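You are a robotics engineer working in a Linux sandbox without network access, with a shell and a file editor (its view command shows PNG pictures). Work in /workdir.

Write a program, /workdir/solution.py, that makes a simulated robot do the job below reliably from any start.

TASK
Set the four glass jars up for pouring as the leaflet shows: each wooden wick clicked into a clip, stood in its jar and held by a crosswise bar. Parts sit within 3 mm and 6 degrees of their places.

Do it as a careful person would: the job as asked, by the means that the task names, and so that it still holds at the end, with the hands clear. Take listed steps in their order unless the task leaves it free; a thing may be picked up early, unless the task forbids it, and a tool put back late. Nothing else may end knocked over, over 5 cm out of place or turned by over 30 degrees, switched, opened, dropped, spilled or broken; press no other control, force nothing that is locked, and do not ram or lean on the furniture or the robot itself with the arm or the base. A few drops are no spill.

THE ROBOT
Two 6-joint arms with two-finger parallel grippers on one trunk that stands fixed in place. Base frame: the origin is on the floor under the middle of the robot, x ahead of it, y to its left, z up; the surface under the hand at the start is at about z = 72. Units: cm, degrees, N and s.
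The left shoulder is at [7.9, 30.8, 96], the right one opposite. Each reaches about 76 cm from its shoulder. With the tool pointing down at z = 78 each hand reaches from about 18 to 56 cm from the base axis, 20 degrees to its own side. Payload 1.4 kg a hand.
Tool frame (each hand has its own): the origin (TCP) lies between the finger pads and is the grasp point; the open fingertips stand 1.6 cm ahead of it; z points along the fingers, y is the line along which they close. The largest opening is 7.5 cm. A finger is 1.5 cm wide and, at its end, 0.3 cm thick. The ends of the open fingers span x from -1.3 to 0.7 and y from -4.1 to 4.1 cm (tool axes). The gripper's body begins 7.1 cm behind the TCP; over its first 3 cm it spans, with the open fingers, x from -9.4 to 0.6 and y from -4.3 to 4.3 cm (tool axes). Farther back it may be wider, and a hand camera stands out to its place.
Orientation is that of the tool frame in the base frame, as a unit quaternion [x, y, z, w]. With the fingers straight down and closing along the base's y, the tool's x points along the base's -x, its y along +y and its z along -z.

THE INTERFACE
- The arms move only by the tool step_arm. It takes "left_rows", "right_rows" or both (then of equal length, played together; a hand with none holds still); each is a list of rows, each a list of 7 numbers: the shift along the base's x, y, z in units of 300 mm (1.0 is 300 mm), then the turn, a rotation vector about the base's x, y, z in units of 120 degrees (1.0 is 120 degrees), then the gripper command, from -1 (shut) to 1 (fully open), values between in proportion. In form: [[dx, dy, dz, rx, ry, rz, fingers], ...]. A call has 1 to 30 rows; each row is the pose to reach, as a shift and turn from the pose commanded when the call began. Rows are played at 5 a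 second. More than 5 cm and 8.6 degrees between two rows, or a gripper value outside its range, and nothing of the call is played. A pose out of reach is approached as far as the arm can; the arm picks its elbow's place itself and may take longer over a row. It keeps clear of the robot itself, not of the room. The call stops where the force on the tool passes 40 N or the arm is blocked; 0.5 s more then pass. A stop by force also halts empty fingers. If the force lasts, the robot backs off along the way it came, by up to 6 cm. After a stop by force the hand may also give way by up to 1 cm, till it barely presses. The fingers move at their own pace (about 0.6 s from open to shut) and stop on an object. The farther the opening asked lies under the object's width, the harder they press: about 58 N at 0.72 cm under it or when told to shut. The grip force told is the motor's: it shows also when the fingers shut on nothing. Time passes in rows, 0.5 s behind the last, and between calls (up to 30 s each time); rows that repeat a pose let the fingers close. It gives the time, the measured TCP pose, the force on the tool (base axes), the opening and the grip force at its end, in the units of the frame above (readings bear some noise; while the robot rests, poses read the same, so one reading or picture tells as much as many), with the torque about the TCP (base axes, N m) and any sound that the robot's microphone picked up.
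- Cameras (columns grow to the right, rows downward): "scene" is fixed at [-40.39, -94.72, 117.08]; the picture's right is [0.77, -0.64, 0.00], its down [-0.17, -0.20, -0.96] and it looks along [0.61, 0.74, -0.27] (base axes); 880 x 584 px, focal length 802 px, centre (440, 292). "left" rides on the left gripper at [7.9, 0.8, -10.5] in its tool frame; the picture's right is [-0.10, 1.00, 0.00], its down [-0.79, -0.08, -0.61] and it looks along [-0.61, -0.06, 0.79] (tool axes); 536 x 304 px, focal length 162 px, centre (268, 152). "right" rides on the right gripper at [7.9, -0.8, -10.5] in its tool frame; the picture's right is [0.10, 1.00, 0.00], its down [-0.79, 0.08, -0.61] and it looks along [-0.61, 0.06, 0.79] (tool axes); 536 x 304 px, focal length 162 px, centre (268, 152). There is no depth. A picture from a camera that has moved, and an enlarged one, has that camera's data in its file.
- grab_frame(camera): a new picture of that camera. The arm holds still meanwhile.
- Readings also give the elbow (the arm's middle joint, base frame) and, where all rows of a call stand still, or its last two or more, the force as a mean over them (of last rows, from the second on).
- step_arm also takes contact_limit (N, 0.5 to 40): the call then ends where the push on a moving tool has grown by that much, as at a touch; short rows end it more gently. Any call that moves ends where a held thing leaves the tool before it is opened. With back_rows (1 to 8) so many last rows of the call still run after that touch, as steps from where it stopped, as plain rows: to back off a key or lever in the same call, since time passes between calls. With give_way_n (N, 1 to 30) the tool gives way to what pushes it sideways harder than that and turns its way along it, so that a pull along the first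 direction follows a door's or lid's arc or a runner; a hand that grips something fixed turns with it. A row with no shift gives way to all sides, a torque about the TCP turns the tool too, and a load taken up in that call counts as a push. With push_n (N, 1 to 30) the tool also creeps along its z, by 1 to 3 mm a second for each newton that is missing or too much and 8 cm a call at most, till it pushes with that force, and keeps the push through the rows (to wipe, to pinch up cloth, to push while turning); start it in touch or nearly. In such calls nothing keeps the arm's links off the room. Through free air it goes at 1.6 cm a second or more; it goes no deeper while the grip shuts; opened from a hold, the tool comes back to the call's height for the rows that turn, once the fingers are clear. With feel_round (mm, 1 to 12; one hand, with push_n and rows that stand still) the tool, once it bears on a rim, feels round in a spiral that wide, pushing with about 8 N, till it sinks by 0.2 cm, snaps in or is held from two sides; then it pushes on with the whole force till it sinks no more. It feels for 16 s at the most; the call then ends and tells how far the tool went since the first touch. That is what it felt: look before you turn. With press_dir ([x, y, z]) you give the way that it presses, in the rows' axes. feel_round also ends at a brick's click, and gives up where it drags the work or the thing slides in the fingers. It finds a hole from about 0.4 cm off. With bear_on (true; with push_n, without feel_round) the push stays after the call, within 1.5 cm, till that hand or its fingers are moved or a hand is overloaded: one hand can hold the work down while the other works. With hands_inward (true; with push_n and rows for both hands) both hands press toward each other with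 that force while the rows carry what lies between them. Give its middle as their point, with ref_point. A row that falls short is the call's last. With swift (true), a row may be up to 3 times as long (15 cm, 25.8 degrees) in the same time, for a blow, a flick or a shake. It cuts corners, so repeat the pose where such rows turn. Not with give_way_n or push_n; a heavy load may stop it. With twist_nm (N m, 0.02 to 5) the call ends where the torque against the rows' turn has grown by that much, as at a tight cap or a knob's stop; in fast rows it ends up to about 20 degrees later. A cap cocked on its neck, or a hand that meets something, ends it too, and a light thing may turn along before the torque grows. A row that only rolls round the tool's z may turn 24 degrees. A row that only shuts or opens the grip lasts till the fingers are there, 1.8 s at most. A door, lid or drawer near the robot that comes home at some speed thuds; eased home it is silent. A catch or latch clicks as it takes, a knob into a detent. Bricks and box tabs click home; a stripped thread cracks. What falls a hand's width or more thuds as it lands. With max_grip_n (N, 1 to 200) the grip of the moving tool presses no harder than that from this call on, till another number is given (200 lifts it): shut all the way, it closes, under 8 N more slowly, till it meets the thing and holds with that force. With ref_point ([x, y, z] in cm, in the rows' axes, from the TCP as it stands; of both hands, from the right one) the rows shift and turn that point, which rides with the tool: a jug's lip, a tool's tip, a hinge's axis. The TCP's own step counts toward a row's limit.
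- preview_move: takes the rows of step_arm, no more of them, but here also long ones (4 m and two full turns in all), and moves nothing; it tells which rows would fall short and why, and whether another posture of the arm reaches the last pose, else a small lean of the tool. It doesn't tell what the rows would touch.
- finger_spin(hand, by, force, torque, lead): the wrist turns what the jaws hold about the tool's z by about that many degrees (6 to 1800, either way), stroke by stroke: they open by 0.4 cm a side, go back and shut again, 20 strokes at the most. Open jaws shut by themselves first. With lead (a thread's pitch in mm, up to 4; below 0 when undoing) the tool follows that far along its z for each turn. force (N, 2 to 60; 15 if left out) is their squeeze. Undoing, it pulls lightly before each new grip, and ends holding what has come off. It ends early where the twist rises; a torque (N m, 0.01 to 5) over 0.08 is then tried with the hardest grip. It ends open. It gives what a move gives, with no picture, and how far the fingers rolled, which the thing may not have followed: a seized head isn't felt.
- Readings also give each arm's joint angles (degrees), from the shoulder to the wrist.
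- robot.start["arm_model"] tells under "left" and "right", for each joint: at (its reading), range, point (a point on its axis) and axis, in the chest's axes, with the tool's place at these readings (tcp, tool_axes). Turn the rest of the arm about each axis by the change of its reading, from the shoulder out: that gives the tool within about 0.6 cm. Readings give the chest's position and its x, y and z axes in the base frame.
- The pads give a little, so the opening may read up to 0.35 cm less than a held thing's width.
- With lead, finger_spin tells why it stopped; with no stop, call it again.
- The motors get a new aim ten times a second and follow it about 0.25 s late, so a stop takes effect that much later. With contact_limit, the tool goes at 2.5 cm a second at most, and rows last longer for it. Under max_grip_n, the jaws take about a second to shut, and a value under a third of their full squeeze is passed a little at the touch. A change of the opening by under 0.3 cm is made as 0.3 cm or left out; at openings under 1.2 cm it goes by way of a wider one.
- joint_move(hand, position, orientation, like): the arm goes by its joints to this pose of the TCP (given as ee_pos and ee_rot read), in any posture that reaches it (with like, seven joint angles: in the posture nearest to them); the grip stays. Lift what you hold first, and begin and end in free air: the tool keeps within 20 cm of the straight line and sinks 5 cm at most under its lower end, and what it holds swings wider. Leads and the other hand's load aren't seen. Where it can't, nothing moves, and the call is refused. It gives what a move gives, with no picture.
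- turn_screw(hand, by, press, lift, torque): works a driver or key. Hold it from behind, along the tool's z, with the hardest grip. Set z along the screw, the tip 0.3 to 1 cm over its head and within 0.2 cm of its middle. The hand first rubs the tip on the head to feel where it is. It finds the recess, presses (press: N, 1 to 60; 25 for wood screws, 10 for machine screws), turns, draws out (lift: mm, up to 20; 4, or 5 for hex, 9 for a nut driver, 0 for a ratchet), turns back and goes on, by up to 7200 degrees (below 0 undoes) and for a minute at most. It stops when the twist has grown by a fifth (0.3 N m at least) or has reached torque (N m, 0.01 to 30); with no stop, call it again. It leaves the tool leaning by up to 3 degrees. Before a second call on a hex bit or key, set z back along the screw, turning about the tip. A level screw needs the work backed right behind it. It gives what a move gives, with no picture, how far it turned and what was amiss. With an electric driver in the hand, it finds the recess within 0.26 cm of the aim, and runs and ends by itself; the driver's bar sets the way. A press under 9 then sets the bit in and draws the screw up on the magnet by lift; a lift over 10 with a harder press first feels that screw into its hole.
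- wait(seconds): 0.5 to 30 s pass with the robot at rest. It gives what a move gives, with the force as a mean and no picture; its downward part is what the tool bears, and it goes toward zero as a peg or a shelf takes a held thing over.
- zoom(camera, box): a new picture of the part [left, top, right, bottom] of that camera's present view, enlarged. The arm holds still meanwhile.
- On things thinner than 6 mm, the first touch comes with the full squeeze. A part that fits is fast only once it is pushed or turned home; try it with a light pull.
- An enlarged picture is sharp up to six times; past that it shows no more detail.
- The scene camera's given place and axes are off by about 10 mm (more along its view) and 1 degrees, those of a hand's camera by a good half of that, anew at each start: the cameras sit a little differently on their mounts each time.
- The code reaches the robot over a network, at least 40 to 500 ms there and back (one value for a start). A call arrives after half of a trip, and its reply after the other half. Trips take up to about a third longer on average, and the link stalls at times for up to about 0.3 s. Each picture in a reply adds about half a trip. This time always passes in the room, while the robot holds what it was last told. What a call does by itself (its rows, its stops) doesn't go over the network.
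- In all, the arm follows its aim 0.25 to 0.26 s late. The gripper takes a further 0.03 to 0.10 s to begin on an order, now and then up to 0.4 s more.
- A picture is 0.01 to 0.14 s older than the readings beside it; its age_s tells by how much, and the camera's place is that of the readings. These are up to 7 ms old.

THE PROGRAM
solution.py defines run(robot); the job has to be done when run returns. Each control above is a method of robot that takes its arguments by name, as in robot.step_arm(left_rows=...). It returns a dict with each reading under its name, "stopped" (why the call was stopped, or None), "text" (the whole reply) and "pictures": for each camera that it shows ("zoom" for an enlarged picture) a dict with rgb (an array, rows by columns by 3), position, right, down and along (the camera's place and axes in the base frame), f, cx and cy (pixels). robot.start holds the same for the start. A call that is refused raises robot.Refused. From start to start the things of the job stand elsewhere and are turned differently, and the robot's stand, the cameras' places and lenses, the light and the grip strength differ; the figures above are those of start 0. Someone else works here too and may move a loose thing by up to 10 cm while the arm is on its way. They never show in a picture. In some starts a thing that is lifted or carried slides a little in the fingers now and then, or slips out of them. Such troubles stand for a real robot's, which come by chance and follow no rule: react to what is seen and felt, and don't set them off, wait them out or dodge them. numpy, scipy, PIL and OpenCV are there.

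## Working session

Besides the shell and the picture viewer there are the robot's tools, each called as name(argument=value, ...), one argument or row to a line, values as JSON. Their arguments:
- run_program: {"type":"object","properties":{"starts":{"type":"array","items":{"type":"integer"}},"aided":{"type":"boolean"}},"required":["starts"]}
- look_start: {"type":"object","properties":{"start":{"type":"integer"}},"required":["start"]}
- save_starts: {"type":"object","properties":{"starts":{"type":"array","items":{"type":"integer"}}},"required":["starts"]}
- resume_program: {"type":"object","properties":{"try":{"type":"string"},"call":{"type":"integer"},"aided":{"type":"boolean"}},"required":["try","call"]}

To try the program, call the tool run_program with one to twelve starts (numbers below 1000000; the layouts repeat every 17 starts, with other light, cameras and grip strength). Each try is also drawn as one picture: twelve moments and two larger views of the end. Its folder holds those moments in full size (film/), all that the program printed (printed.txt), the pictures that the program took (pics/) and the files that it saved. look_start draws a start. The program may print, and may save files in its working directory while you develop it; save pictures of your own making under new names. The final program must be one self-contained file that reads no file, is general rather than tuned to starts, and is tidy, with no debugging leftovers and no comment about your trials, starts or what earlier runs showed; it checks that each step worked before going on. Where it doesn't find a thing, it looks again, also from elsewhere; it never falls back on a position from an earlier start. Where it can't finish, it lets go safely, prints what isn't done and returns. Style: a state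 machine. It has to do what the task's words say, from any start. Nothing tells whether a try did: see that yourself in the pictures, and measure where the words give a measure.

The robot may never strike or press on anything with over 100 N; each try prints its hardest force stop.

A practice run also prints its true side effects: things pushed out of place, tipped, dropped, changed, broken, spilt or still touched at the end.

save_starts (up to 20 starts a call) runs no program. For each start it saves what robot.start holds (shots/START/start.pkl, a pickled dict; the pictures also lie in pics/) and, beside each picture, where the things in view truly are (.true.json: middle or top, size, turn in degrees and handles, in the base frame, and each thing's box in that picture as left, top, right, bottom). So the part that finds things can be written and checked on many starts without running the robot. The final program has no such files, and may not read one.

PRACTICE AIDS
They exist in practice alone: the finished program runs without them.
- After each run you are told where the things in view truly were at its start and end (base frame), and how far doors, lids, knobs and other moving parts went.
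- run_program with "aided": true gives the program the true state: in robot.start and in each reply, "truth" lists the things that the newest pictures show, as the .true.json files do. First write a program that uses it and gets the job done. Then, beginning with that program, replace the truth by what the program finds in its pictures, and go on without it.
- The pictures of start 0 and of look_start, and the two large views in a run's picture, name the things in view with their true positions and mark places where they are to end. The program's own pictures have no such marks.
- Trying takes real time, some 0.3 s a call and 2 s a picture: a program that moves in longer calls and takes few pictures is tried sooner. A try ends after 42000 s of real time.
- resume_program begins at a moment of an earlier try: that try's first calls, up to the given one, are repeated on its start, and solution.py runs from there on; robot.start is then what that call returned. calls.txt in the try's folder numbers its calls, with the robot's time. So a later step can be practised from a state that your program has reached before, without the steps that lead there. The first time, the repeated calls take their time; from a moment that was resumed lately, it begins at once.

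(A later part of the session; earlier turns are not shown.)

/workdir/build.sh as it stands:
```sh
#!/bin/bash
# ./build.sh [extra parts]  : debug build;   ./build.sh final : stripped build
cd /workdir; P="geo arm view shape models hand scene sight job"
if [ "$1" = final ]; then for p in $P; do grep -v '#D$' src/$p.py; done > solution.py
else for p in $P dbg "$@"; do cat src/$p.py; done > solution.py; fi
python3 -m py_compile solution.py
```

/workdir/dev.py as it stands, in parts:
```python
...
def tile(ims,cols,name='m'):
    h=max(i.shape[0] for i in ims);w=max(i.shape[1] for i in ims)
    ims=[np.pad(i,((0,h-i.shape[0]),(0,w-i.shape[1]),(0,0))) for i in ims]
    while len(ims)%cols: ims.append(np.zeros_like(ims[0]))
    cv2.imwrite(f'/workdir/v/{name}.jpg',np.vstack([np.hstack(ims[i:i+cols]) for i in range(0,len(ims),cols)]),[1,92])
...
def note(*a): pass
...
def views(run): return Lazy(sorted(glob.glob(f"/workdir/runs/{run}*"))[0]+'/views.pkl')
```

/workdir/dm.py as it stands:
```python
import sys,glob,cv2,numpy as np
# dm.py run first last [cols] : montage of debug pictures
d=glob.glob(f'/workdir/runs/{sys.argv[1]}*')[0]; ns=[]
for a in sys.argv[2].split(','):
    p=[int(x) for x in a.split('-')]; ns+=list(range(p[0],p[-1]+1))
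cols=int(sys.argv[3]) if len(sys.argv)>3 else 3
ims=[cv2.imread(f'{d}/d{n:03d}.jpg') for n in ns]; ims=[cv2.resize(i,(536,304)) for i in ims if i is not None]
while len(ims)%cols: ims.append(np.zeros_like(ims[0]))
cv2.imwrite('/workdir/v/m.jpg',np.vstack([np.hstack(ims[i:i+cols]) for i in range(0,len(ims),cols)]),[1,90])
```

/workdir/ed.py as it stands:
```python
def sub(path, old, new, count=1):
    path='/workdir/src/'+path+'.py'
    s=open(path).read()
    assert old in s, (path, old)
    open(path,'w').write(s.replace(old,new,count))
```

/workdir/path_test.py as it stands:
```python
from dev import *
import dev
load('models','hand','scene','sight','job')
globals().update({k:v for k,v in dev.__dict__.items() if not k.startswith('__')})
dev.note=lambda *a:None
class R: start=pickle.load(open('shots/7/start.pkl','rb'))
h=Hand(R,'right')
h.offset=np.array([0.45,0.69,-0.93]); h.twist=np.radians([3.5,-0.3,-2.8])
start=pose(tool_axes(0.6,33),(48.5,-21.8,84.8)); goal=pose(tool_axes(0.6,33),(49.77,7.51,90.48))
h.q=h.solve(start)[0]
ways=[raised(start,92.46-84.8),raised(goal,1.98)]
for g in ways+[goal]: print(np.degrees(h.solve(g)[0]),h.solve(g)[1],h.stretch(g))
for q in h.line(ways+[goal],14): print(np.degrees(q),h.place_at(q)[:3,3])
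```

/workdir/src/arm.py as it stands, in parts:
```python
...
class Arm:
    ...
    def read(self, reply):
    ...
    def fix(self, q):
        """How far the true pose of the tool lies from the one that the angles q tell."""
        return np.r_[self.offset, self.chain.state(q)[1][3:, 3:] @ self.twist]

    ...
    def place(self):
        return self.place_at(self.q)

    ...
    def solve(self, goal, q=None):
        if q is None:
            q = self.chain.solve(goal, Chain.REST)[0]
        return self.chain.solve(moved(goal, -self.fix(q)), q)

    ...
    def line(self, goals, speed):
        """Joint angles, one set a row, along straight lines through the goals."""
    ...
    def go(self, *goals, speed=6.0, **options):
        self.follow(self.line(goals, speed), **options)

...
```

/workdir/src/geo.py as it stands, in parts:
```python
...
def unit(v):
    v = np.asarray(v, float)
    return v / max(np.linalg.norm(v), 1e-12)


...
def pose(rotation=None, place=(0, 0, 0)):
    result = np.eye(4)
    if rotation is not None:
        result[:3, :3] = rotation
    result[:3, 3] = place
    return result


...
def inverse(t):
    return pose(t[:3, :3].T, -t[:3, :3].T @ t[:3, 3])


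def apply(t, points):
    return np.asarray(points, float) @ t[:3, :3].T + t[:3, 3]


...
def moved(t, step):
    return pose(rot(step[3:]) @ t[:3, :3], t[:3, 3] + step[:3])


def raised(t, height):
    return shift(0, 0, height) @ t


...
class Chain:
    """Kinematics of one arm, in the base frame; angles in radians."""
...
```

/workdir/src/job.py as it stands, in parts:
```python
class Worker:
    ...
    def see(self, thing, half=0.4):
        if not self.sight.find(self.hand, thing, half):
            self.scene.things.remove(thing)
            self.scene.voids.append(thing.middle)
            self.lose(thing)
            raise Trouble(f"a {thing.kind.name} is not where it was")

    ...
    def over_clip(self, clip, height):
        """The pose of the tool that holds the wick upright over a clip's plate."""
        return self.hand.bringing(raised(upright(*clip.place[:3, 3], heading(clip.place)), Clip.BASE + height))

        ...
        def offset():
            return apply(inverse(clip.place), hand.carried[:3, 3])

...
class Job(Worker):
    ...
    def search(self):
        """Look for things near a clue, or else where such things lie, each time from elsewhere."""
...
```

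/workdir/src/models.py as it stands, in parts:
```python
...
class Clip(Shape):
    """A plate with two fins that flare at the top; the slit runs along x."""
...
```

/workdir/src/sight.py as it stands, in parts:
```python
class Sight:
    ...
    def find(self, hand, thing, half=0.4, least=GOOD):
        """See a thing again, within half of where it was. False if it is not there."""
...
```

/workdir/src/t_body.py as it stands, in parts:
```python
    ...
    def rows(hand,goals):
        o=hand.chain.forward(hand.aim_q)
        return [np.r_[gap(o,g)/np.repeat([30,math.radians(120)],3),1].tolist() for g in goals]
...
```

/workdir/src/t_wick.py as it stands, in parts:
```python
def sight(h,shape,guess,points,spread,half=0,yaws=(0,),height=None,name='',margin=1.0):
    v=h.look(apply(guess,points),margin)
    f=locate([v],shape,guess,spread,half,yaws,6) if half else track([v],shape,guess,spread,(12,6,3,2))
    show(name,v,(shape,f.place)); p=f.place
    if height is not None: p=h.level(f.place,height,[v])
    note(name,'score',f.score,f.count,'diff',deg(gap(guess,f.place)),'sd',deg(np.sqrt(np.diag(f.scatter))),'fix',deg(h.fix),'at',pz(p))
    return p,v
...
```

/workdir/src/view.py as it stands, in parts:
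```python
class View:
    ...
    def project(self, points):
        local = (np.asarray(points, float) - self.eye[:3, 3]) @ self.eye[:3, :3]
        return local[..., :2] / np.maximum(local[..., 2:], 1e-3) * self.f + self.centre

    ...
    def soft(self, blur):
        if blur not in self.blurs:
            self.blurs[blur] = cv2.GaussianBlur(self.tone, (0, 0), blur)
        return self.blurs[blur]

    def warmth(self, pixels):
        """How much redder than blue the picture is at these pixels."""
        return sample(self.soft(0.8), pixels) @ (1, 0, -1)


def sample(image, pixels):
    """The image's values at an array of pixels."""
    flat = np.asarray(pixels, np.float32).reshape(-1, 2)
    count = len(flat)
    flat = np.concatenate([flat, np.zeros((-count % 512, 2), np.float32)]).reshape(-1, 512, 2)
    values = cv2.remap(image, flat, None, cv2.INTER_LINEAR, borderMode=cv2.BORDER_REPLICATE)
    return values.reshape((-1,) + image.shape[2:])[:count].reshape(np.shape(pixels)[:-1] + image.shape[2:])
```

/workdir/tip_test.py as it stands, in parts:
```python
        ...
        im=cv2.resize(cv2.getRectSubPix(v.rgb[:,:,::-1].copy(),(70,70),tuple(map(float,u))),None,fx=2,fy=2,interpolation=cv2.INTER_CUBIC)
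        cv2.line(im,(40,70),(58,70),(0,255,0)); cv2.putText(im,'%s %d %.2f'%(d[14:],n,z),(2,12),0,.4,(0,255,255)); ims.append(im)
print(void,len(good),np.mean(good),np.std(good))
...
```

```bash
cd /workdir && python3 - <<'E'
from ed import sub
sub('arm','''        if q is None:
            q = self.chain.solve(goal, Chain.REST)[0]
        return self.chain.solve(moved(goal, -self.fix(q)), q)
''','''        if q is None:
            q = self.chain.solve(goal, Chain.REST)[0]
            q[2] = max(q[2], 1.5 * self.STRAIGHT)
        return self.chain.solve(moved(goal, -self.fix(q)), q)

    def reachable(self, goal):
        """The goal, drawn in toward the shoulder if the elbow would have to go straight for it."""
        inward = pose(None, 0.3 * unit((self.chain.points[0] - goal[:3, 3]) * (1, 1, 0)))
        for _ in range(50):
            if self.solve(goal)[0][2] > self.STRAIGHT:
                break
            goal = inward @ goal
        return goal
''')
sub('arm','''    BACK = math.radians(0.6)
''','''    BACK, STRAIGHT = math.radians(0.6), math.radians(30)
''')
sub('arm','''        for goal in goals:
            last =''','''        for goal in map(self.reachable, goals):
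            last =''')
sub('job','''            ways = [raised(end, max(height - end[2, 3], 0)) for end in (start, goal)]
''','''            ways = [hand.reachable(raised(end, max(height - end[2, 3], 0))) for end in (start, goal)]
''')
E
python3 path_test.py | tail -16; sed -n 838,878p runs/034_start58/dbg.txt | cut -c1-170 | grep -v "flatten\|trim\|  miss"
```

```text
[ 13.08  13.22 105.01  26.06  96.92  13.37] [ 48.55 -20.54  92.46]
[ 15.43  14.41 103.38  26.97  98.13  15.45] [ 48.63 -18.89  92.46]
[ 18.16  15.99 101.19  28.15  99.51  17.87] [ 48.71 -16.93  92.46]
[ 21.13  17.98  98.4   29.59 100.99  20.53] [ 48.81 -14.71  92.46]
[ 24.21  20.39  94.98  31.32 102.52  23.3 ] [ 48.91 -12.29  92.46]
[ 27.3   23.2   90.9   33.31 104.03  26.09] [49.02 -9.75 92.46]
[ 30.29  26.37  86.18  35.58 105.49  28.81] [49.13 -7.14 92.46]
[ 33.1   29.86  80.84  38.11 106.84  31.37] [49.25 -4.54 92.46]
[ 35.67  33.62  74.92  40.88 108.09  33.71] [49.36 -2.   92.46]
[ 37.97  37.57  68.51  43.88 109.2   35.8 ] [49.46  0.42 92.46]
[ 39.97  41.65  61.67  47.06 110.17  37.6 ] [49.56  2.64 92.46]
[ 41.64  45.78  54.55  50.39 110.99  39.1 ] [49.64  4.6  92.46]
[ 42.98  49.83  47.36  53.78 111.65  40.3 ] [49.72  6.25 92.46]
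[ 43.97  53.57  40.52  57.03 112.14  41.17] [49.77  7.51 92.46]
[ 43.97  52.95  43.95  54.25 112.15  41.17] [49.77  7.51 91.47]
[ 43.97  52.57  46.9   51.68 112.15  41.17] [49.77  7.51 90.48]
[279 c564] find clip 0.7 160 [-0.03  0.02 -0.02 -0.13 -0.13  0.09] at [ 49.53 -32.23  71.5   -0.57  -0.25 -80.07]
[279 c564] funnel [0.05 0.22 1.08]
[280 c566] find clip 0.69 170 [ 0.04  0.08  0.03  0.09  0.22 -0.01] at [ 49.57 -32.15  71.53  -0.48  -0.02 -80.08]
[280 c566] steer 0.21 [-0.21 -0.03]
[281 c568] find clip 0.71 171 [-0.   -0.04 -0.01  0.04 -0.15  0.1 ] at [ 49.56 -32.19  71.52  -0.44  -0.17 -79.98]
[281 c568] steer 0.07 [ 0.06 -0.02]
[282 c570] find clip 0.71 171 [-0.01  0.03  0.01 -0.01 -0.09  0.03] at [ 49.56 -32.16  71.53  -0.45  -0.26 -79.96]
[282 c570] funnel [0.06 0.35 1.2 ]
[283 c572] find clip 0.71 175 [-0.    0.02 -0.01 -0.03  0.06 -0.06] at [ 49.55 -32.14  71.51  -0.48  -0.2  -80.02]
[283 c572] steer 0.11 [0.11 0.02]
[284 c574] find clip 0.72 168 [-0.04 -0.07 -0.03 -0.03 -0.08 -0.1 ] at [ 49.52 -32.22  71.48  -0.51  -0.28 -80.11]
[284 c574] funnel [0.03 0.25 1.18]
[285 c576] find clip 0.7 173 [0.04 0.04 0.05 0.03 0.16 0.03] at [ 49.55 -32.18  71.53  -0.48  -0.12 -80.09]
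[285 c576] steer 0.02 [-0.02  0.01]
[286 c578] find clip 0.7 162 [-0.01  0.   -0.02  0.02 -0.04 -0.02] at [ 49.55 -32.17  71.51  -0.46  -0.16 -80.1 ]
[286 c578] funnel [0.04 0.22 1.23]
[287 c580] find clip 0.71 175 [-0.   -0.07  0.03  0.03  0.01  0.06] at [ 49.54 -32.24  71.54  -0.44  -0.15 -80.04]
[287 c580] steer 0.07 [0.07 0.02]
[288 c582] find clip 0.7 158 [-0.01  0.01 -0.05 -0.07 -0.03 -0.23] at [ 49.53 -32.23  71.49  -0.51  -0.17 -80.27]
[288 c582] funnel [0.03 0.24 1.09]
[288 c582] TROUBLE the wick did not click
[288 c582] == recover 860.8
```

```bash
cd /workdir && cat > an_click.py <<'E'
import sys,re,glob,numpy as np
def vec(s): return np.array([float(x) for x in s.split()])
for run in sys.argv[1:]:
  for d in sorted(glob.glob(f'runs/{run}*')):
    for seg in open(d+'/dbg.txt').read().split('== click')[1:]:
        seg=seg.split('== ')[0]
        t=re.search(r'travel (\w+) \[(.*?)\].* q \[(.*?)\]',seg)
        if not t: print(d[5:],'no travel'); continue
        p=vec(t[2]); q=vec(t[3]); out=[]
        for m in re.finditer(r'(funnel|slit grounded|slit|pressed) (\[.*?\]|\d+)(.*)',seg):
            if m[1]=='funnel': out.append('| F%+.2f'%vec(m[2][1:-1])[1])
            elif m[1]=='slit':
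                v=vec(m[2][1:-1]); out.append('z%.1f'%v[2] if v[2]>0.6 else '')
            elif m[1]=='pressed': out.append('P'+m[2]+('s' if 'snap' in m[3] else ''))
            else:
                v=vec(m[2][1:-1]); s=m[3].split()[-1]; out.append('x%s'%(s if s!='None' else '?%.2f'%v[0])+('' if abs(v[1])<0.15 else ' y%.2f'%v[1]))
        if len(re.findall('F',' '.join(out)))>2 or 'TROUBLE' in seg: print(d[5:8],d[-2:],t[1][0],'xy %.0f %.0f yaw %.0f J1 %.0f J3 %.0f'%(p[0],p[1],p[5],q[0],q[2]),' '.join(o for o in out if o),'FAIL' if 'TROUBLE' in seg else '')
E
python3 an_click.py 030 033 034; cat runs/03[034]*/dbg.txt | grep -c "== click"
```

```text
030 49 r xy 56 -10 yaw 49 J1 19 J3 83 | F+0.02 x-0.37 | F-0.04 x0.29 | F-0.09 x0.02 P16s 
030 49 r xy 48 -29 yaw -61 J1 10 J3 105 | F+0.12 x-0.22 | F+0.06 x0.28 | F+0.07 x-0.23 | F+0.03 x0.02 P12s 
030 50 r xy 48 -18 yaw -59 J1 24 J3 81 | F+0.06 x-0.22 | F+0.02 x-0.37 | F+0.03 x0.06 P16s 
030 50 r xy 50 -2 yaw -40 J1 39 J3 40 | F-0.01 x-0.17 | F+0.02 x-0.22 | F+0.02 x-0.18 | F+0.18 x0.06 P12s 
033 51 r xy 43 -11 yaw -0 J1 26 J3 94 | F+0.07 x?-0.28 | F+0.12 x-0.37 | F+0.00 x-0.01 P8s 
033 56 l xy 50 -1 yaw -70 J1 31 J3 73 | F+0.11 x-0.21 | F+0.07 x-0.21 | F+0.03 x0.02 P12s 
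033 57 r xy 47 -9 yaw 45 J1 28 J3 96 | F-0.06 x-0.37 | F-0.03 x?0.35 | F-0.01 x-0.01 P16s 
034 58 r xy 50 -32 yaw -80 J1 2 J3 88 | F+0.14 x?-0.19 | F+0.30 | F+0.22 | F+0.35 | F+0.25 | F+0.22 | F+0.24 FAIL
034 58 r xy 50 -32 yaw -80 J1 2 J3 90 | F+0.19 x0.22 | F+0.04 x-0.29 | F-0.01 x-0.2 | F+0.04 x0.05 P16s 
034 59 r xy 48 -10 yaw 17 J1 26 J3 81 | F+0.24 | F+0.04 x?-0.41 | F+0.07 x-0.0 P12s 
034 59 r xy 46 -16 yaw 92 J1 13 J3 91 | F+0.01 x?0.19 | F-0.06 x?-0.28 | F-0.01 x-0.18 | F-0.02 x?-0.18 | F+0.08 x?-0.25 | F+0.04 x?-0.12 | F+0.06 x?-0.16 FAIL
034 59 r xy 43 -16 yaw 91 J1 14 J3 100 | F-0.04 x?0.05 | F-0.09 x?-0.26 | F+0.03 x?-0.02 | F+0.01 x?-0.06 | F+0.04 x?-0.05 | F+0.27 | F+0.41 FAIL
034 59 r xy 38 -35 yaw -44 J1 -0 J3 133 | F-0.06 x?-0.58 | F-0.23 | F-0.25 | F+0.01 x0.01 P16s 
034 59 r xy 42 -13 yaw 30 J1 26 J3 112 | F-0.07 x?-0.42 | F-0.01 x?-0.36 | F+0.03 x-0.0 P16s 
034 60 l xy 45 -13 yaw -49 J1 48 J3 65 | F+0.02 x?-0.45 | F+0.01 x0.25 | F+0.04 x?0.29 | F-0.06 x?0.26 | F-0.01 x?0.28 | F+0.07 x0.07 P12s 
74
```

```bash
cd /workdir && grep -n "slit\|chosen\|== \|TROUBLE\|travel\|funnel" runs/034_start59/dbg.txt | awk -F: '$1>640 && $1<1120' | cut -c1-140 | grep -v "funnel\|slit \[" | head -70
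```

```text
661:[215 c434] slit grounded [-0.28  0.03  0.2 ] seen None
683:[220 c446] slit grounded [-0.05  0.07  0.2 ] seen -0.18
704:[225 c457] slit grounded [-0.18  0.06  0.2 ] seen None
728:[231 c469] slit grounded [-0.25  0.07  0.2 ] seen None
754:[237 c483] slit grounded [-0.12  0.06  0.2 ] seen None
769:[241 c490] slit grounded [-0.16  0.06  0.2 ] seen None
770:[241 c490] TROUBLE the wick did not click
771:[241 c490] == recover 550.8
774:[242 c493] == resume 554.5
775:[242 c493] == deliver 554.5
779:[245 c496] == click 554.5
780:[245 c496] travel right [ 43.08 -15.87  85.4   32.42   0.41  90.89] height 86.9 q [ 14.  28. 100.  44.  57. -76.]
807:[254 c512] slit grounded [0.05 0.02 0.2 ] seen None
826:[259 c521] slit grounded [-0.26  0.03  0.2 ] seen None
846:[264 c531] slit grounded [-0.02  0.03  0.2 ] seen None
866:[269 c541] slit grounded [-0.06  0.03  0.2 ] seen None
891:[275 c554] slit grounded [-0.05  0.04  0.2 ] seen None
927:[283 c573] TROUBLE the wick did not click
928:[283 c573] == recover 628.5
931:[284 c576] == resume 632.2
932:[284 c576] == deliver 632.2
936:[287 c579] == click 632.2
937:[287 c579] travel right [ 38.23 -34.65  84.82 -22.46 -23.   -44.26] height 86.32 q [ -0.   6. 133.  16. 113.  37.]
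965:[296 c597] slit grounded [-0.58 -0.01  0.2 ] seen None
1012:[307 c622] slit grounded [0.03 0.   0.2 ] seen 0.01
1017:[307 c629] == deliver 688.7
1022:[310 c632] == install 688.7
1023:[310 c632] travel right [ 46.9   10.41  90.55   4.53 -32.04   7.55] height 92.07 q [ 49.  64.  27.  64. 113.  34.]
1070:[324 c671] == inspect 739.2
1071:[324 c671] travel right [ 47.45   5.03  87.37   4.01 -32.19   8.08] height 87.37 q [ 44.  49.  62.  42. 110.  29.]
1077:[326 c674] == choose 741.3
1078:[326 c674] == search 741.3
1079:[326 c674] travel right [ 37.97 -18.31  96.61   0.    -9.95   0.  ] height 87.25 q [19. 17. 88. 67. 93. 17.]
1098:[334 c681] == resume 744.8
1099:[334 c681] == choose 744.8
1100:[334 c681] chosen 3 right clip 6.41 [ 40.86 -15.81  73.59   0.72  -0.66  90.04] lean 20.0
1101:[334 c681] == fetch 744.8
1102:[334 c681] travel right [ 40.8  -16.18  78.73  20.27  -0.61  90.29] height 78.73 q [ 20.  33. 108.  33.  71. -71.]
```

```bash
cd /workdir && python3 dm.py 034_start59 210,215,220,225,231,241,254,259,264,269,275,296 3; grep -n "slit \[\|funnel" runs/034_start59/dbg.txt | awk -F: '$1>620 && $1<970' | cut -c1-100 | head -30
```

```text
628:[207 c417] funnel [0.01 0.01 0.99]
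634:[209 c420] slit [-0.05  0.01  0.45]
649:[212 c428] funnel [ 0.04 -0.06  0.89]
660:[215 c434] slit [-0.17  0.04  0.08]
676:[218 c443] funnel [ 0.04 -0.01  0.87]
682:[220 c446] slit [-0.17  0.06  0.32]
697:[223 c454] funnel [ 0.05 -0.02  0.93]
703:[225 c457] slit [-0.16  0.07  0.18]
717:[228 c464] funnel [-0.08  0.08  0.65]
727:[231 c469] slit [-0.27  0.07  0.22]
747:[235 c480] funnel [0.03 0.04 0.58]
753:[237 c483] slit [-0.11  0.07  0.19]
762:[239 c487] funnel [0.1  0.06 0.59]
768:[241 c490] slit [-0.15  0.06  0.19]
800:[252 c509] funnel [ 0.01 -0.04  0.88]
806:[254 c512] slit [0.01 0.02 0.24]
819:[257 c518] funnel [ 0.05 -0.09  0.94]
825:[259 c521] slit [-0.27  0.03  0.21]
834:[261 c525] funnel [-0.06  0.03  0.93]
845:[264 c531] slit [-0.04  0.03  0.22]
859:[267 c538] funnel [0.11 0.01 0.62]
865:[269 c541] slit [-0.04  0.03  0.18]
880:[272 c549] funnel [-0.04  0.04  0.85]
890:[275 c554] slit [-0.06  0.04  0.21]
907:[279 c562] funnel [-0.36  0.27  1.29]
926:[283 c573] funnel [-0.21  0.41  1.28]
951:[293 c589] funnel [-0.03 -0.06  0.79]
964:[296 c597] slit [-0.38  0.01 -0.01]
```

View /workdir/v/m.jpg

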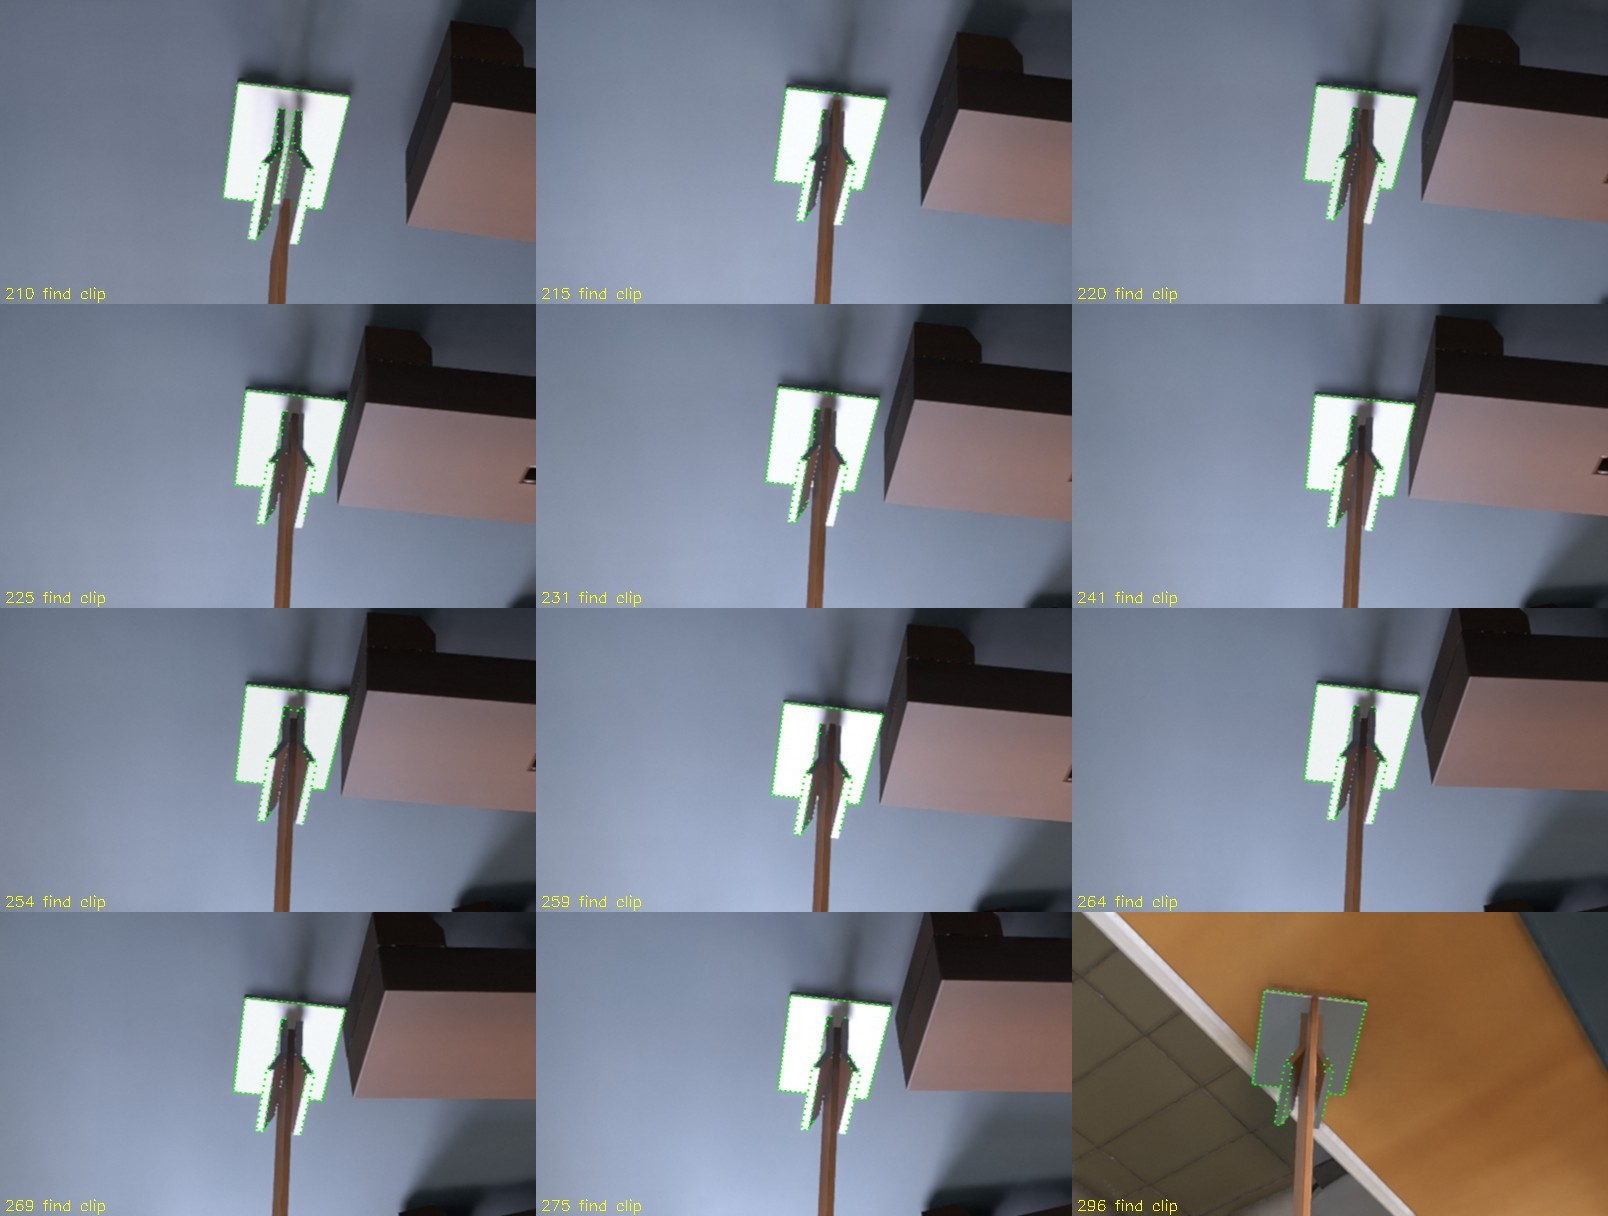

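```bash
cd /workdir && sed -n 40,80p dev.py; cat slit_test.py | head -40
```

```text
    print('rms',np.std(o.fun).round(2),'p',np.round(p,3).tolist())
    return p
load('models','hand','scene','sight')
def note(*a): pass
def show(*a,**k): pass
def unpack(d):
    v=View(dict(rgb=d['rgb'],right=X,down=Y,along=Z,position=(0,0,0),f=d['f'],cx=d['centre'][0]+.5,cy=d['centre'][1]+.5)); v.eye=d['eye'].copy(); v.hidden=d['hidden'].copy(); return v
def bgr(v,mask=True,k=1):
    im=v.rgb[:,:,::-1].copy()
    if mask: cv2.drawContours(im,cv2.findContours(v.hidden,cv2.RETR_LIST,cv2.CHAIN_APPROX_NONE)[0],-1,(255,0,255),1)
    return im if k==1 else cv2.resize(im,None,fx=k,fy=k,interpolation=cv2.INTER_CUBIC)
class Lazy(dict):
        s.path=path
        with open(path,'rb') as f:
            while True:
                at=f.tell()
                try: n=pickle.load(f)[0]
                except EOFError: break
                dict.__setitem__(s,n,at)
    def __getitem__(s,n):
        with open(s.path,'rb') as f:
            f.seek(dict.__getitem__(s,n)); n,name,d,items=pickle.load(f)
        d['rgb']=cv2.imdecode(d['rgb'],1); d['hidden']=cv2.imdecode(d['hidden'],0); return unpack(d),name,items
def views(run): return Lazy(sorted(glob.glob(f"/workdir/runs/{run}*"))[0]+'/views.pkl')
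import sys,glob,re
from dev import *
rows=[]; ims=[]
for d in sorted(glob.glob('runs/02[34]_*')):
    L=open(d+'/dbg.txt').read().split('\n'); V=None
    for i,l in enumerate(L):
        if ' pressed ' not in l: continue
        V=V or views(d[5:])
        n=int(l.split()[0][1:]); ok=l.split()[4]
        g=[x for x in L[i-4:i] if 'grounded' in x][-1].split('grounded')[1]
        v,name,it=V[n]; clip=it[0][1]
        side=np.sign(apply(inverse(clip),v.eye[:3,3])[0])
        # near long edge of the wick as hidden mask tells: profile along the slit on the level of the rest
        xs=np.arange(0.2,1.05,0.01)
        best_=None
        prof=[]
        for y in np.arange(-0.12,0.121,0.02):
            px=v.project(apply(clip,np.c_[side*xs,y+0*xs,Clip.REST+0*xs]))
            t=sample(v.soft(0.8),px); prof.append(t[:,0]-t[:,2])
        prof=np.array(prof); p=prof[4:9].mean(0)
        drop=np.convolve(p,np.r_[-np.ones(5),0,np.ones(5)]/5,'same'); drop[:6]=drop[-6:]=0
        k=drop.argmax()
        hid=sample(v.hidden.astype(np.float32),v.project(apply(clip,np.c_[side*xs,0*xs,Clip.REST+0*xs])))
        print(d[5:],n,ok,g,'side',side,'direct %.2f'%(side*(xs[k]-0.65)),'drop %.2f'%drop[k],'hidden end %.2f'%(side*(xs[(hid>0.5).sum()-1]-0.65)))
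        c=v.project(apply(clip,(side*0.65,0,0.2))).astype(int); im=v.rgb[:,:,::-1].copy()
        im=cv2.resize(cv2.getRectSubPix(im,(60,60),tuple(map(float,c))),None,fx=3,fy=3,interpolation=cv2.INTER_CUBIC)
        u=(v.project(apply(clip,(side*xs[k],0,0.2)))-c+30)*3; cv2.line(im,(int(u[0])-25,int(u[1])),(int(u[0])-12,int(u[1])),(0,255,0))
        cv2.putText(im,'%s %s %.2f'%(d[14:],ok[0],side*(xs[k]-0.65)),(2,14),0,.45,(0,255,255) if ok=='True' else (0,0,255)); ims.append(im)
tile(ims,9)
```

```bash
cd /workdir && cat > slit2.py <<'E'
import sys,glob,re
from dev import *
ims=[]; rows=[]
for d in sorted(glob.glob('runs/029_*')+glob.glob('runs/03[034]_*')):
    L=open(d+'/dbg.txt').read().split('\n'); V=None
    for i,l in enumerate(L):
        if 'slit grounded' not in l: continue
        V=V or views(d[5:])
        n=int(l.split()[0][1:]); g=float(l.split('[')[2].split()[0])
        v,name,it=V[n]; clip=it[0][1]
        side=np.sign(apply(inverse(clip),v.eye[:3,3])[0]); xs=np.arange(0.2,1.05,0.01)
        grid=np.stack(np.broadcast_arrays(side*xs[:,None],np.linspace(-0.04,0.04,5),Clip.REST),-1)
        t=sample(v.soft(0.8),v.project(apply(clip,grid))).mean(1)
        out=[]
        for w in ((1,0,-1),(0,-0.0,-1),(-1/3,-1/3,-1/3),(1,0,-1.5),(1,0,-2)):
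            dr=np.convolve(t@np.array(w),np.sign(np.arange(-5,6))/5,'valid'); out+=[side*(xs[5+dr.argmax()]-0.63),dr.max()]
        rows.append([g]+out)
        if out[1]<0.14:
            print(d[5:],n,'ground %.2f'%g,np.array(out))
            c=v.project(apply(clip,(side*0.65,0,0.2))).astype(int); im=v.rgb[:,:,::-1].copy()
            im=cv2.resize(cv2.getRectSubPix(im,(60,60),tuple(map(float,c))),None,fx=3,fy=3,interpolation=cv2.INTER_CUBIC)
            im=(255*(im/255)**0.6).astype(np.uint8)
            for val,col,o in ((out[0],(0,255,0),-25),(out[2],(0,255,255),12)):
                u=(v.project(apply(clip,(val+side*0.63,0,0.2)))-c+30)*3; cv2.line(im,(int(u[0])+o,int(u[1])),(int(u[0])+o+13,int(u[1])),col)
            cv2.putText(im,'%s %d %.2f'%(d[14:],n,out[3]),(2,14),0,.45,(0,0,255)); ims.append(im)
tile(ims,9)
R=np.array(rows); ok=R[:,2]>0.14
print(len(R),ok.sum())
for k in range(3,11,2):
    e=(R[:,k]-R[:,1])[ok]; print(k,'agree',np.mean(abs(e)<0.05).round(2),'median',np.median(e).round(3),'strong',np.mean(R[ok,k+1]>0.15).round(2),'agree|strong',np.mean(abs(e[R[ok,k+1]>0.15])<0.05).round(2))
E
python3 slit2.py
```

```text
030_start47 231 ground -0.48 [-0.35  0.02 -0.37  0.07 -0.37  0.06 -0.36  0.05 -0.36  0.09]
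030_start49 166 ground 0.35 [0.29 0.12 0.28 0.74 0.28 0.69 0.28 0.49 0.28 0.86]
033_start51 107 ground -0.28 [-0.37  0.1  -0.37  0.07 -0.16  0.03 -0.37  0.13 -0.37  0.17]
033_start52 113 ground -0.44 [-0.37  0.11 -0.37  0.14 -0.37  0.09 -0.37  0.18 -0.37  0.25]
033_start53 163 ground -0.57 [-0.26  0.03 -0.16  0.06 -0.16  0.05 -0.17  0.05 -0.16  0.08]
033_start55 147 ground -0.42 [-0.37  0.05 -0.37  0.09 -0.37  0.06 -0.37  0.1  -0.37  0.14]
033_start57 105 ground -0.50 [-0.37  0.04 -0.14  0.02 -0.14  0.01 -0.33  0.04 -0.33  0.05]
033_start57 145 ground -0.28 [-0.37  0.13 -0.37  0.26 -0.37  0.19 -0.37  0.26 -0.37  0.39]
033_start57 150 ground 0.35 [0.29 0.11 0.28 0.7  0.28 0.65 0.28 0.46 0.28 0.81]
034_start52 109 ground -0.32 [-0.23  0.03 -0.33  0.04 -0.33  0.03 -0.23  0.05 -0.22  0.07]
034_start58 274 ground -0.19 [0.29 0.01 0.14 0.02 0.14 0.01 0.15 0.01 0.15 0.02]
034_start59 112 ground -0.41 [-0.37  0.06 -0.37  0.05 -0.23  0.04 -0.37  0.09 -0.37  0.12]
034_start59 209 ground 0.19 [0.06 0.06 0.05 0.33 0.05 0.31 0.05 0.22 0.05 0.39]
034_start59 215 ground -0.28 [-0.37  0.09 -0.37  0.12 -0.37  0.08 -0.37  0.15 -0.37  0.21]
034_start59 220 ground -0.05 [-0.18  0.12 -0.19  0.28 -0.19  0.23 -0.18  0.26 -0.19  0.4 ]
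034_start59 225 ground -0.18 [-0.18  0.06 -0.19  0.32 -0.19  0.3  -0.18  0.22 -0.19  0.38]
034_start59 231 ground -0.25 [-0.25  0.1  -0.25  0.23 -0.25  0.18 -0.25  0.22 -0.25  0.33]
034_start59 237 ground -0.12 [0.03 0.04 0.03 0.31 0.03 0.3  0.03 0.19 0.03 0.35]
034_start59 241 ground -0.16 [-0.01  0.04 -0.01  0.37 -0.    0.36 -0.01  0.22 -0.01  0.41]
034_start59 254 ground 0.05 [0.02 0.02 0.03 0.37 0.03 0.37 0.02 0.21 0.02 0.39]
034_start59 259 ground -0.26 [-0.22  0.08 -0.23  0.32 -0.23  0.29 -0.23  0.24 -0.23  0.4 ]
034_start59 264 ground -0.02 [-0.37  0.03  0.04  0.34  0.04  0.34  0.04  0.18  0.04  0.35]
034_start59 269 ground -0.06 [-0.    0.04 -0.    0.39 -0.    0.38 -0.    0.24 -0.    0.44]
034_start59 275 ground -0.05 [0.01 0.04 0.01 0.4  0.01 0.39 0.01 0.24 0.01 0.45]
034_start59 296 ground -0.58 [-0.37  0.    0.38  0.01  0.3   0.02 -0.37  0.01 -0.36  0.01]
034_start59 364 ground -0.42 [-0.22 -0.01  0.27 -0.    0.27  0.01 -0.22 -0.02  0.26 -0.02]
034_start59 369 ground -0.36 [-0.37  0.01 -0.37  0.01 -0.37  0.   -0.37  0.01 -0.37  0.02]
034_start60 107 ground -0.45 [-0.37  0.11 -0.37  0.1  -0.37  0.05 -0.37  0.16 -0.37  0.2 ]
034_start60 119 ground 0.29 [0.31 0.09 0.27 0.74 0.27 0.72 0.28 0.43 0.28 0.8 ]
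034_start60 124 ground 0.26 [0.25 0.1  0.24 0.8  0.24 0.77 0.24 0.49 0.24 0.9 ]
034_start60 130 ground 0.28 [0.28 0.09 0.26 0.78 0.26 0.75 0.26 0.47 0.26 0.86]
034_start60 213 ground -0.27 [-0.37  0.07 -0.37  0.11 -0.37  0.08 -0.37  0.13 -0.37  0.19]
034_start60 265 ground -0.38 [ 0.22 -0.    0.28  0.08  0.28  0.09  0.27  0.02  0.27  0.06]
034_start61 155 ground -0.48 [-0.2   0.04  0.08  0.05  0.09  0.03  0.08  0.07  0.08  0.09]
034_start61 256 ground 0.06 [0.04 0.13 0.03 0.68 0.03 0.63 0.04 0.47 0.03 0.81]
125 90
3 agree 1.0 median -0.01 strong 0.98 agree|strong 1.0
5 agree 0.97 median -0.01 strong 0.92 agree|strong 1.0
7 agree 1.0 median 0.0 strong 1.0 agree|strong 1.0
9 agree 1.0 median 0.0 strong 1.0 agree|strong 1.0
```

View /workdir/v/m.jpg

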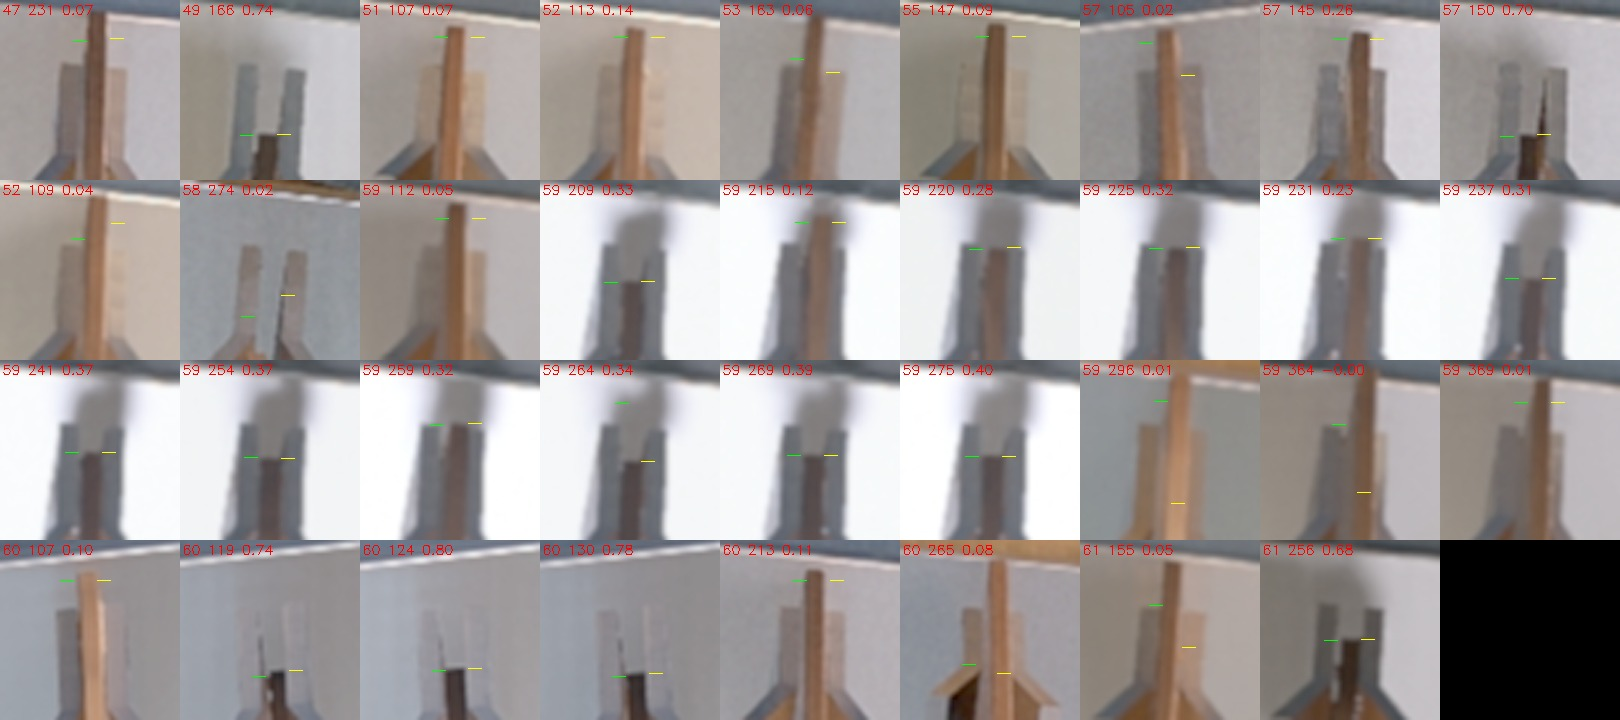

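```bash
cd /workdir && python3 - <<'E'
from ed import sub
sub('sight','''        warmth = view.warmth(view.project(apply(clip.place, grid))).mean(1)
        drops = np.convolve(warmth, np.sign(np.arange(-5, 6)) / 5, "valid")
        return side * (xs[5 + drops.argmax()] - 0.63) if drops.max() > 0.12 else None
''','''        brown = sample(view.soft(0.8), view.project(apply(clip.place, grid))).mean(1) @ (1, 0, -2)
        drops = np.convolve(brown, np.sign(np.arange(-5, 6)) / 5, "valid")
        return side * (xs[5 + drops.argmax()] - 0.63) if drops.max() > 0.2 else None
''')
sub('job','''        hand.go(self.over_clip(clip, 0.85), speed=3, free=False)
        self.see(clip, 1.0)
        note('funnel', offset())  #D
        if abs(offset()[1]) > 0.2:
            return False
''','''        hand.go(pose(None, -self.drift) @ self.over_clip(clip, 0.85), speed=3, free=False)
        self.see(clip, 1.0)
        note('funnel', offset())  #D
        if abs(offset()[1]) > 0.2:
            self.drift += 0.6 * offset()[1] * clip.place[:3, 1]
            return False
''')
sub('job','''        hand.heard, presses = "", 0
''','''        hand.heard, self.drift, presses = "", np.zeros(3), 0
''')
sub('job','''        self.clue = None    # a point near which something has gone missing
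''','''        self.clue = None    # a point near which something has gone missing
        self.drift = None   # how far the wick strays sideways on its way into a clip
''')
E
./build.sh; sed -n 1030,1046p runs/034_start58/dbg.txt | cut -c1-170; grep -n "RESULT.*False" runs/034_start61/dbg.txt | cut -c1-150; grep -B3 "RESULT.*False" runs/034_start61/dbg.txt | grep find | cut -c1-150
```

```text
[334 c682] anchor right jig 0.7 231 [-0.04  0.09 -0.08  0.04  0.25 -0.12] fix [ 0.38 -0.81 -0.8   4.14  0.45 -2.87]
[334 c683]   flatten 0.67 0.67 [49.74 -0.65 73.67 -0.18  0.1  -0.06] [49.81 -0.61 73.55 -0.32  0.28 -0.18]
[335 c683] find clipped wick 0.67 0 [ 0.01 -0.05 -0.16 -0.28  0.54 -0.32] at [49.81 -0.61 73.55 -0.32  0.28 -0.18]
[335 c683] RESULT clipped wick 3 [0.11 0.09 0.  ] 0.43 -0.52 True
[335 c683] == choose 996.6
[335 c683] chosen 0 left bar 2.39 [39.54 -9.06 72.26 -6.78 -1.37 94.47] lean 20.0
[335 c683] == fetch 996.6
[335 c683] travel right [ 27. -42.  98.   0.   0. -30.] height 87.76 q [-29.  -2. 104.  74.  90.   3.]
[335 c684]   miss [ 0.07  0.96 -0.1  -0.1   0.17  0.41] [-1.  1. -1.  1. -1. -1.] [ 0.12 -0.06 -0.33] [ 2.3 -1.2 -0.7]
[335 c684] travel left [ 39.34  -7.91  79.31 -25.77  -2.8  -85.86] height 79.31 q [ 47.  47.  82.  25.  74. -37.]
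[335 c685]   miss [ 0.05 -0.38  0.58 -0.27  0.25  0.19] [ 1.  1. -1.  1. -1. -1.] [-0.09  0.11  0.04] [-0.2 -0.5 -0.2]
[336 c686] anchor left mat 0.61 231 [ 0.43  0.43 -0.36  0.47 -0.59  0.13] fix [ 0.17  1.01 -0.28  2.84  0.73  1.17]
[336 c687]   flatten 0.15 0.12 [ 40.3  -10.54  72.22  -6.35  -0.1   90.39] [40.25 -9.63 72.8  -0.02  0.   90.32]
[337 c687] find bar 0.15 0 [ 0.71 -0.57  0.54  6.83  1.13 -4.19] at [40.25 -9.63 72.8  -0.02  0.   90.32]
[337 c687] TROUBLE a bar is not where it was
[337 c687] == recover 1008.3
[337 c690]   miss [-0.01  0.26 -0.06  0.09  0.03 -0.06] [ 0. -1. -1.  1.  0.  0.] [-0.01  0.05 -0.2 ] [ 4.9 -4.3  1. ]
1075:[342 c713] RESULT clipped wick 2 [0.07 0.   0.  ] 0.27 -0.75 False
1146:[362 c756] RESULT clipped wick 3 [ 0.12 -0.04  0.  ] 0.44 -1.08 False
1185:[373 c773] RESULT clipped wick 2 [-0.1  -0.02  0.  ] 0.48 1.03 False
1200:[378 c780] RESULT clipped wick 3 [ 0.13 -0.03  0.  ] 0.52 -0.61 False
[342 c713] find clipped wick 0.43 0 [-0.17 -0.02 -0.    0.34  0.06  3.38] at [47.19  4.22 73.55  0.13 -0.09  3.34]
[362 c756] find clipped wick 0.45 0 [ 0.01 -0.01  0.   -0.16  0.21  1.48] at [47.53 -4.01 73.55 -0.59  0.08  1.1 ]
[373 c773] find clipped wick 0.44 0 [ 0.    0.   -0.    0.04  0.04  0.21] at [47.21  4.22 73.55 -0.44 -0.    1.94]
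[378 c780] find clipped wick 0.45 0 [-0.07 -0.06 -0.    0.01 -0.07  0.21] at [47.45 -4.06 73.55 -0.5  -0.14  0.31]
```

```bash
cd /workdir && for d in runs/03[034]_*; do echo -n "${d:5} "; grep -B1 "RESULT clipped" $d/dbg.txt | grep -o "find clipped wick [0-9.]*" | awk '{printf "%d ", $4*100}'; echo -n " | bar "; grep -B1 "RESULT bar" $d/dbg.txt | grep -o "find bar [0-9.]*" | awk '{printf "%d ", $3*100}'; echo -n " | jar "; grep -B1 "RESULT jar" $d/dbg.txt | grep -o "find jar [0-9.]*" | awk '{printf "%d ", $3*100}'; echo; done; python3 dm.py 034_start61 342,344,362,364,373,378 3
```

```text
030_start46 67 68 73 68 67 54 70 56 69 56 65 54 53 56 57 54  | bar 67 69 71 65 69 70 70 66  | jar 79 74 76 82 
030_start47 56 66 66 56 57 66 67 56 66 55 54 55 56  | bar 61 65 69 60 67 70  | jar 76 82 81 
030_start48 66 69 66 63 64 61 66 61 65 55 59 50 56 63 53 52  | bar 68 69 59 59 71 70 60 60  | jar 78 82 82 80 
030_start49 65 63 62 61 65 54 67 55 63 51 61 50 56 54 50 50  | bar 63 66 69 64 62 70 69 67  | jar 84 84 79 82 
030_start50 71 69 63 66 72 54 67 60 67 62 69 62 60 56 62 62  | bar 70 66 69 66 70 70 70 69  | jar 82 75 85 78 
030_start54 67 64 62 61 65 28 25 67 59 67 62 63 54 57 62 55  | bar 74 74 72 74 71 70  | jar 82 72 75 84 
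033_start51 61 59 69 71 61 53 57 55 59 54 70 60 53 55 55 61  | bar 60 60 65 74 60 62 63 71  | jar 76 80 74 75 
033_start52 61 56 64 64 59 50 55 49 63 54 55 48 61 53 48 48 47 55  | bar 62 62 66 71 64 66 60 63 64 66  | jar 72 70 74 75 50 
033_start53 56 55 52 54 57 50 56 44 51 51 51 43 46 55 52 52 46 50 51 45 49 43 46 45 48  | bar 61 65 59 56 61 64 59 60  | jar 72 76 73 81 
033_start55 68 65 73 70 66 61 64 56 69 64 67 57 60 57 56 56  | bar 67 66 72 73 66 66 71 73  | jar 75 70 83 78 
033_start56 64 63 65 63 63 46 48 62 55 62 56 61 54 55 63 62 57 51 57 56 57  | bar 66 63 59 55 57 65 63 56 60  | jar 76 82 80 80 42 71 
033_start57 63 57 60 61 57 52 59 52 63 56 63 57 57 61 62 52 52 53 56 54  | bar 66 64 64 63 66 65 65 64 66  | jar 79 77 70 78 51 
034_start52 57 57 64 64 56 54 54 56 47 64 56 64 63 56 56 48 52 55  | bar 63 63 66 69 63 62 67 69  | jar 72 72 75 73 
034_start58 66 66 65 67 66 56 63 62 63 60 67 56 56 63 59 56  | bar 69 70 67 70 69 69 67 70  | jar 78 78 86 81 
034_start59 61 59 56 54 64 62 60 48 61 51 56 51 57 48 51 51  | bar 65 65 66 64 67 65 65 63  | jar 83 78 78 78 
034_start60 73 63 66 66 67 53 68 60 62 56 64 61 54 65 62 62  | bar 71 75 69 69 70 74 72 71  | jar 82 78 79 81 
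034_start61 66 62 56 54 66 61 57 51 54 43 51 52 45 49 60 52 44 52 45 48  | bar 73 68 62 65 71 68 62 66  | jar 81 77 78 76 
034_start62 68 67 63 61 67 61 67 60 69 61 62 55 54 70 67 56 61 61 56 62  | bar 72 70 68 69 71 72 69 68 72  | jar 83 81 80 86 42 77 
```

View /workdir/v/m.jpg

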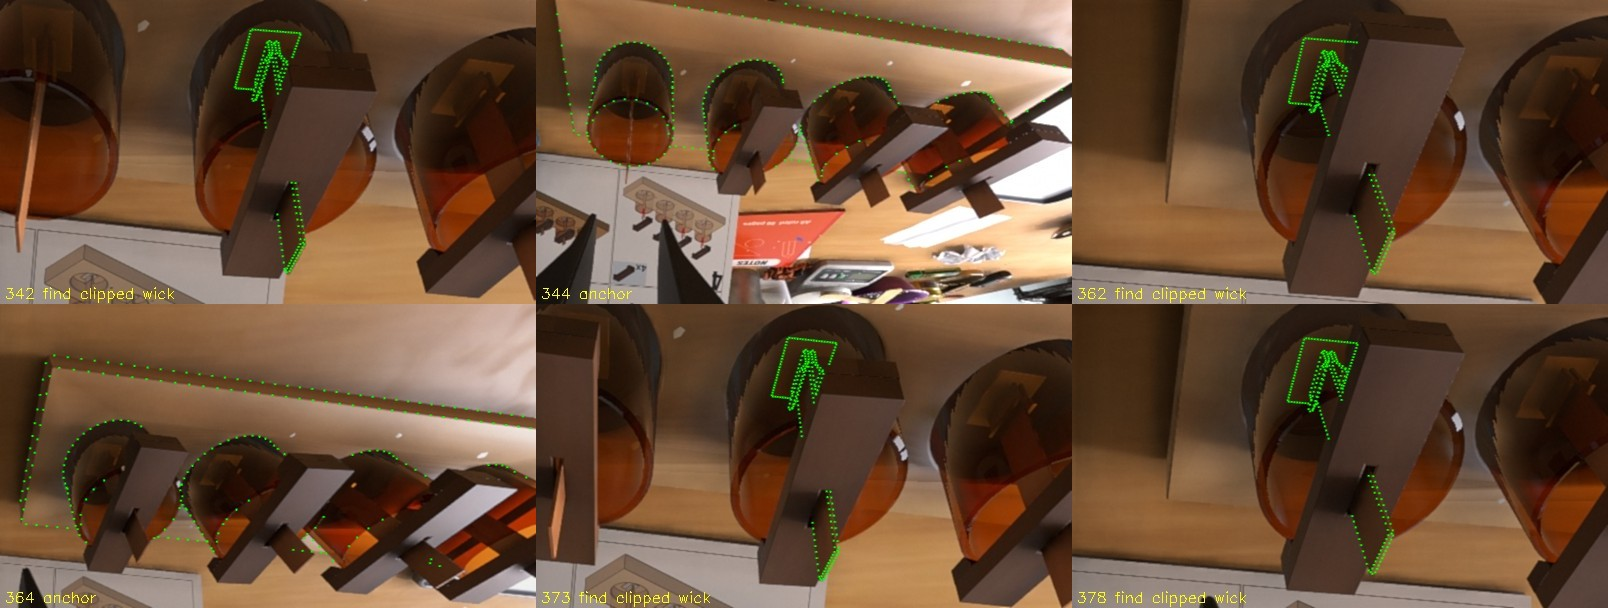

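```bash
cd /workdir && python3 - <<'E'
from ed import sub
sub('job','seen = self.sight.find(self.hand, thing, 0.6, 0.46)','seen = self.sight.find(self.hand, thing, 0.6, 0.38)')
E
./build.sh; mkdir -p old/src_ctx11a; cp src/*.py old/src_ctx11a/
```

```text
(no output)
```

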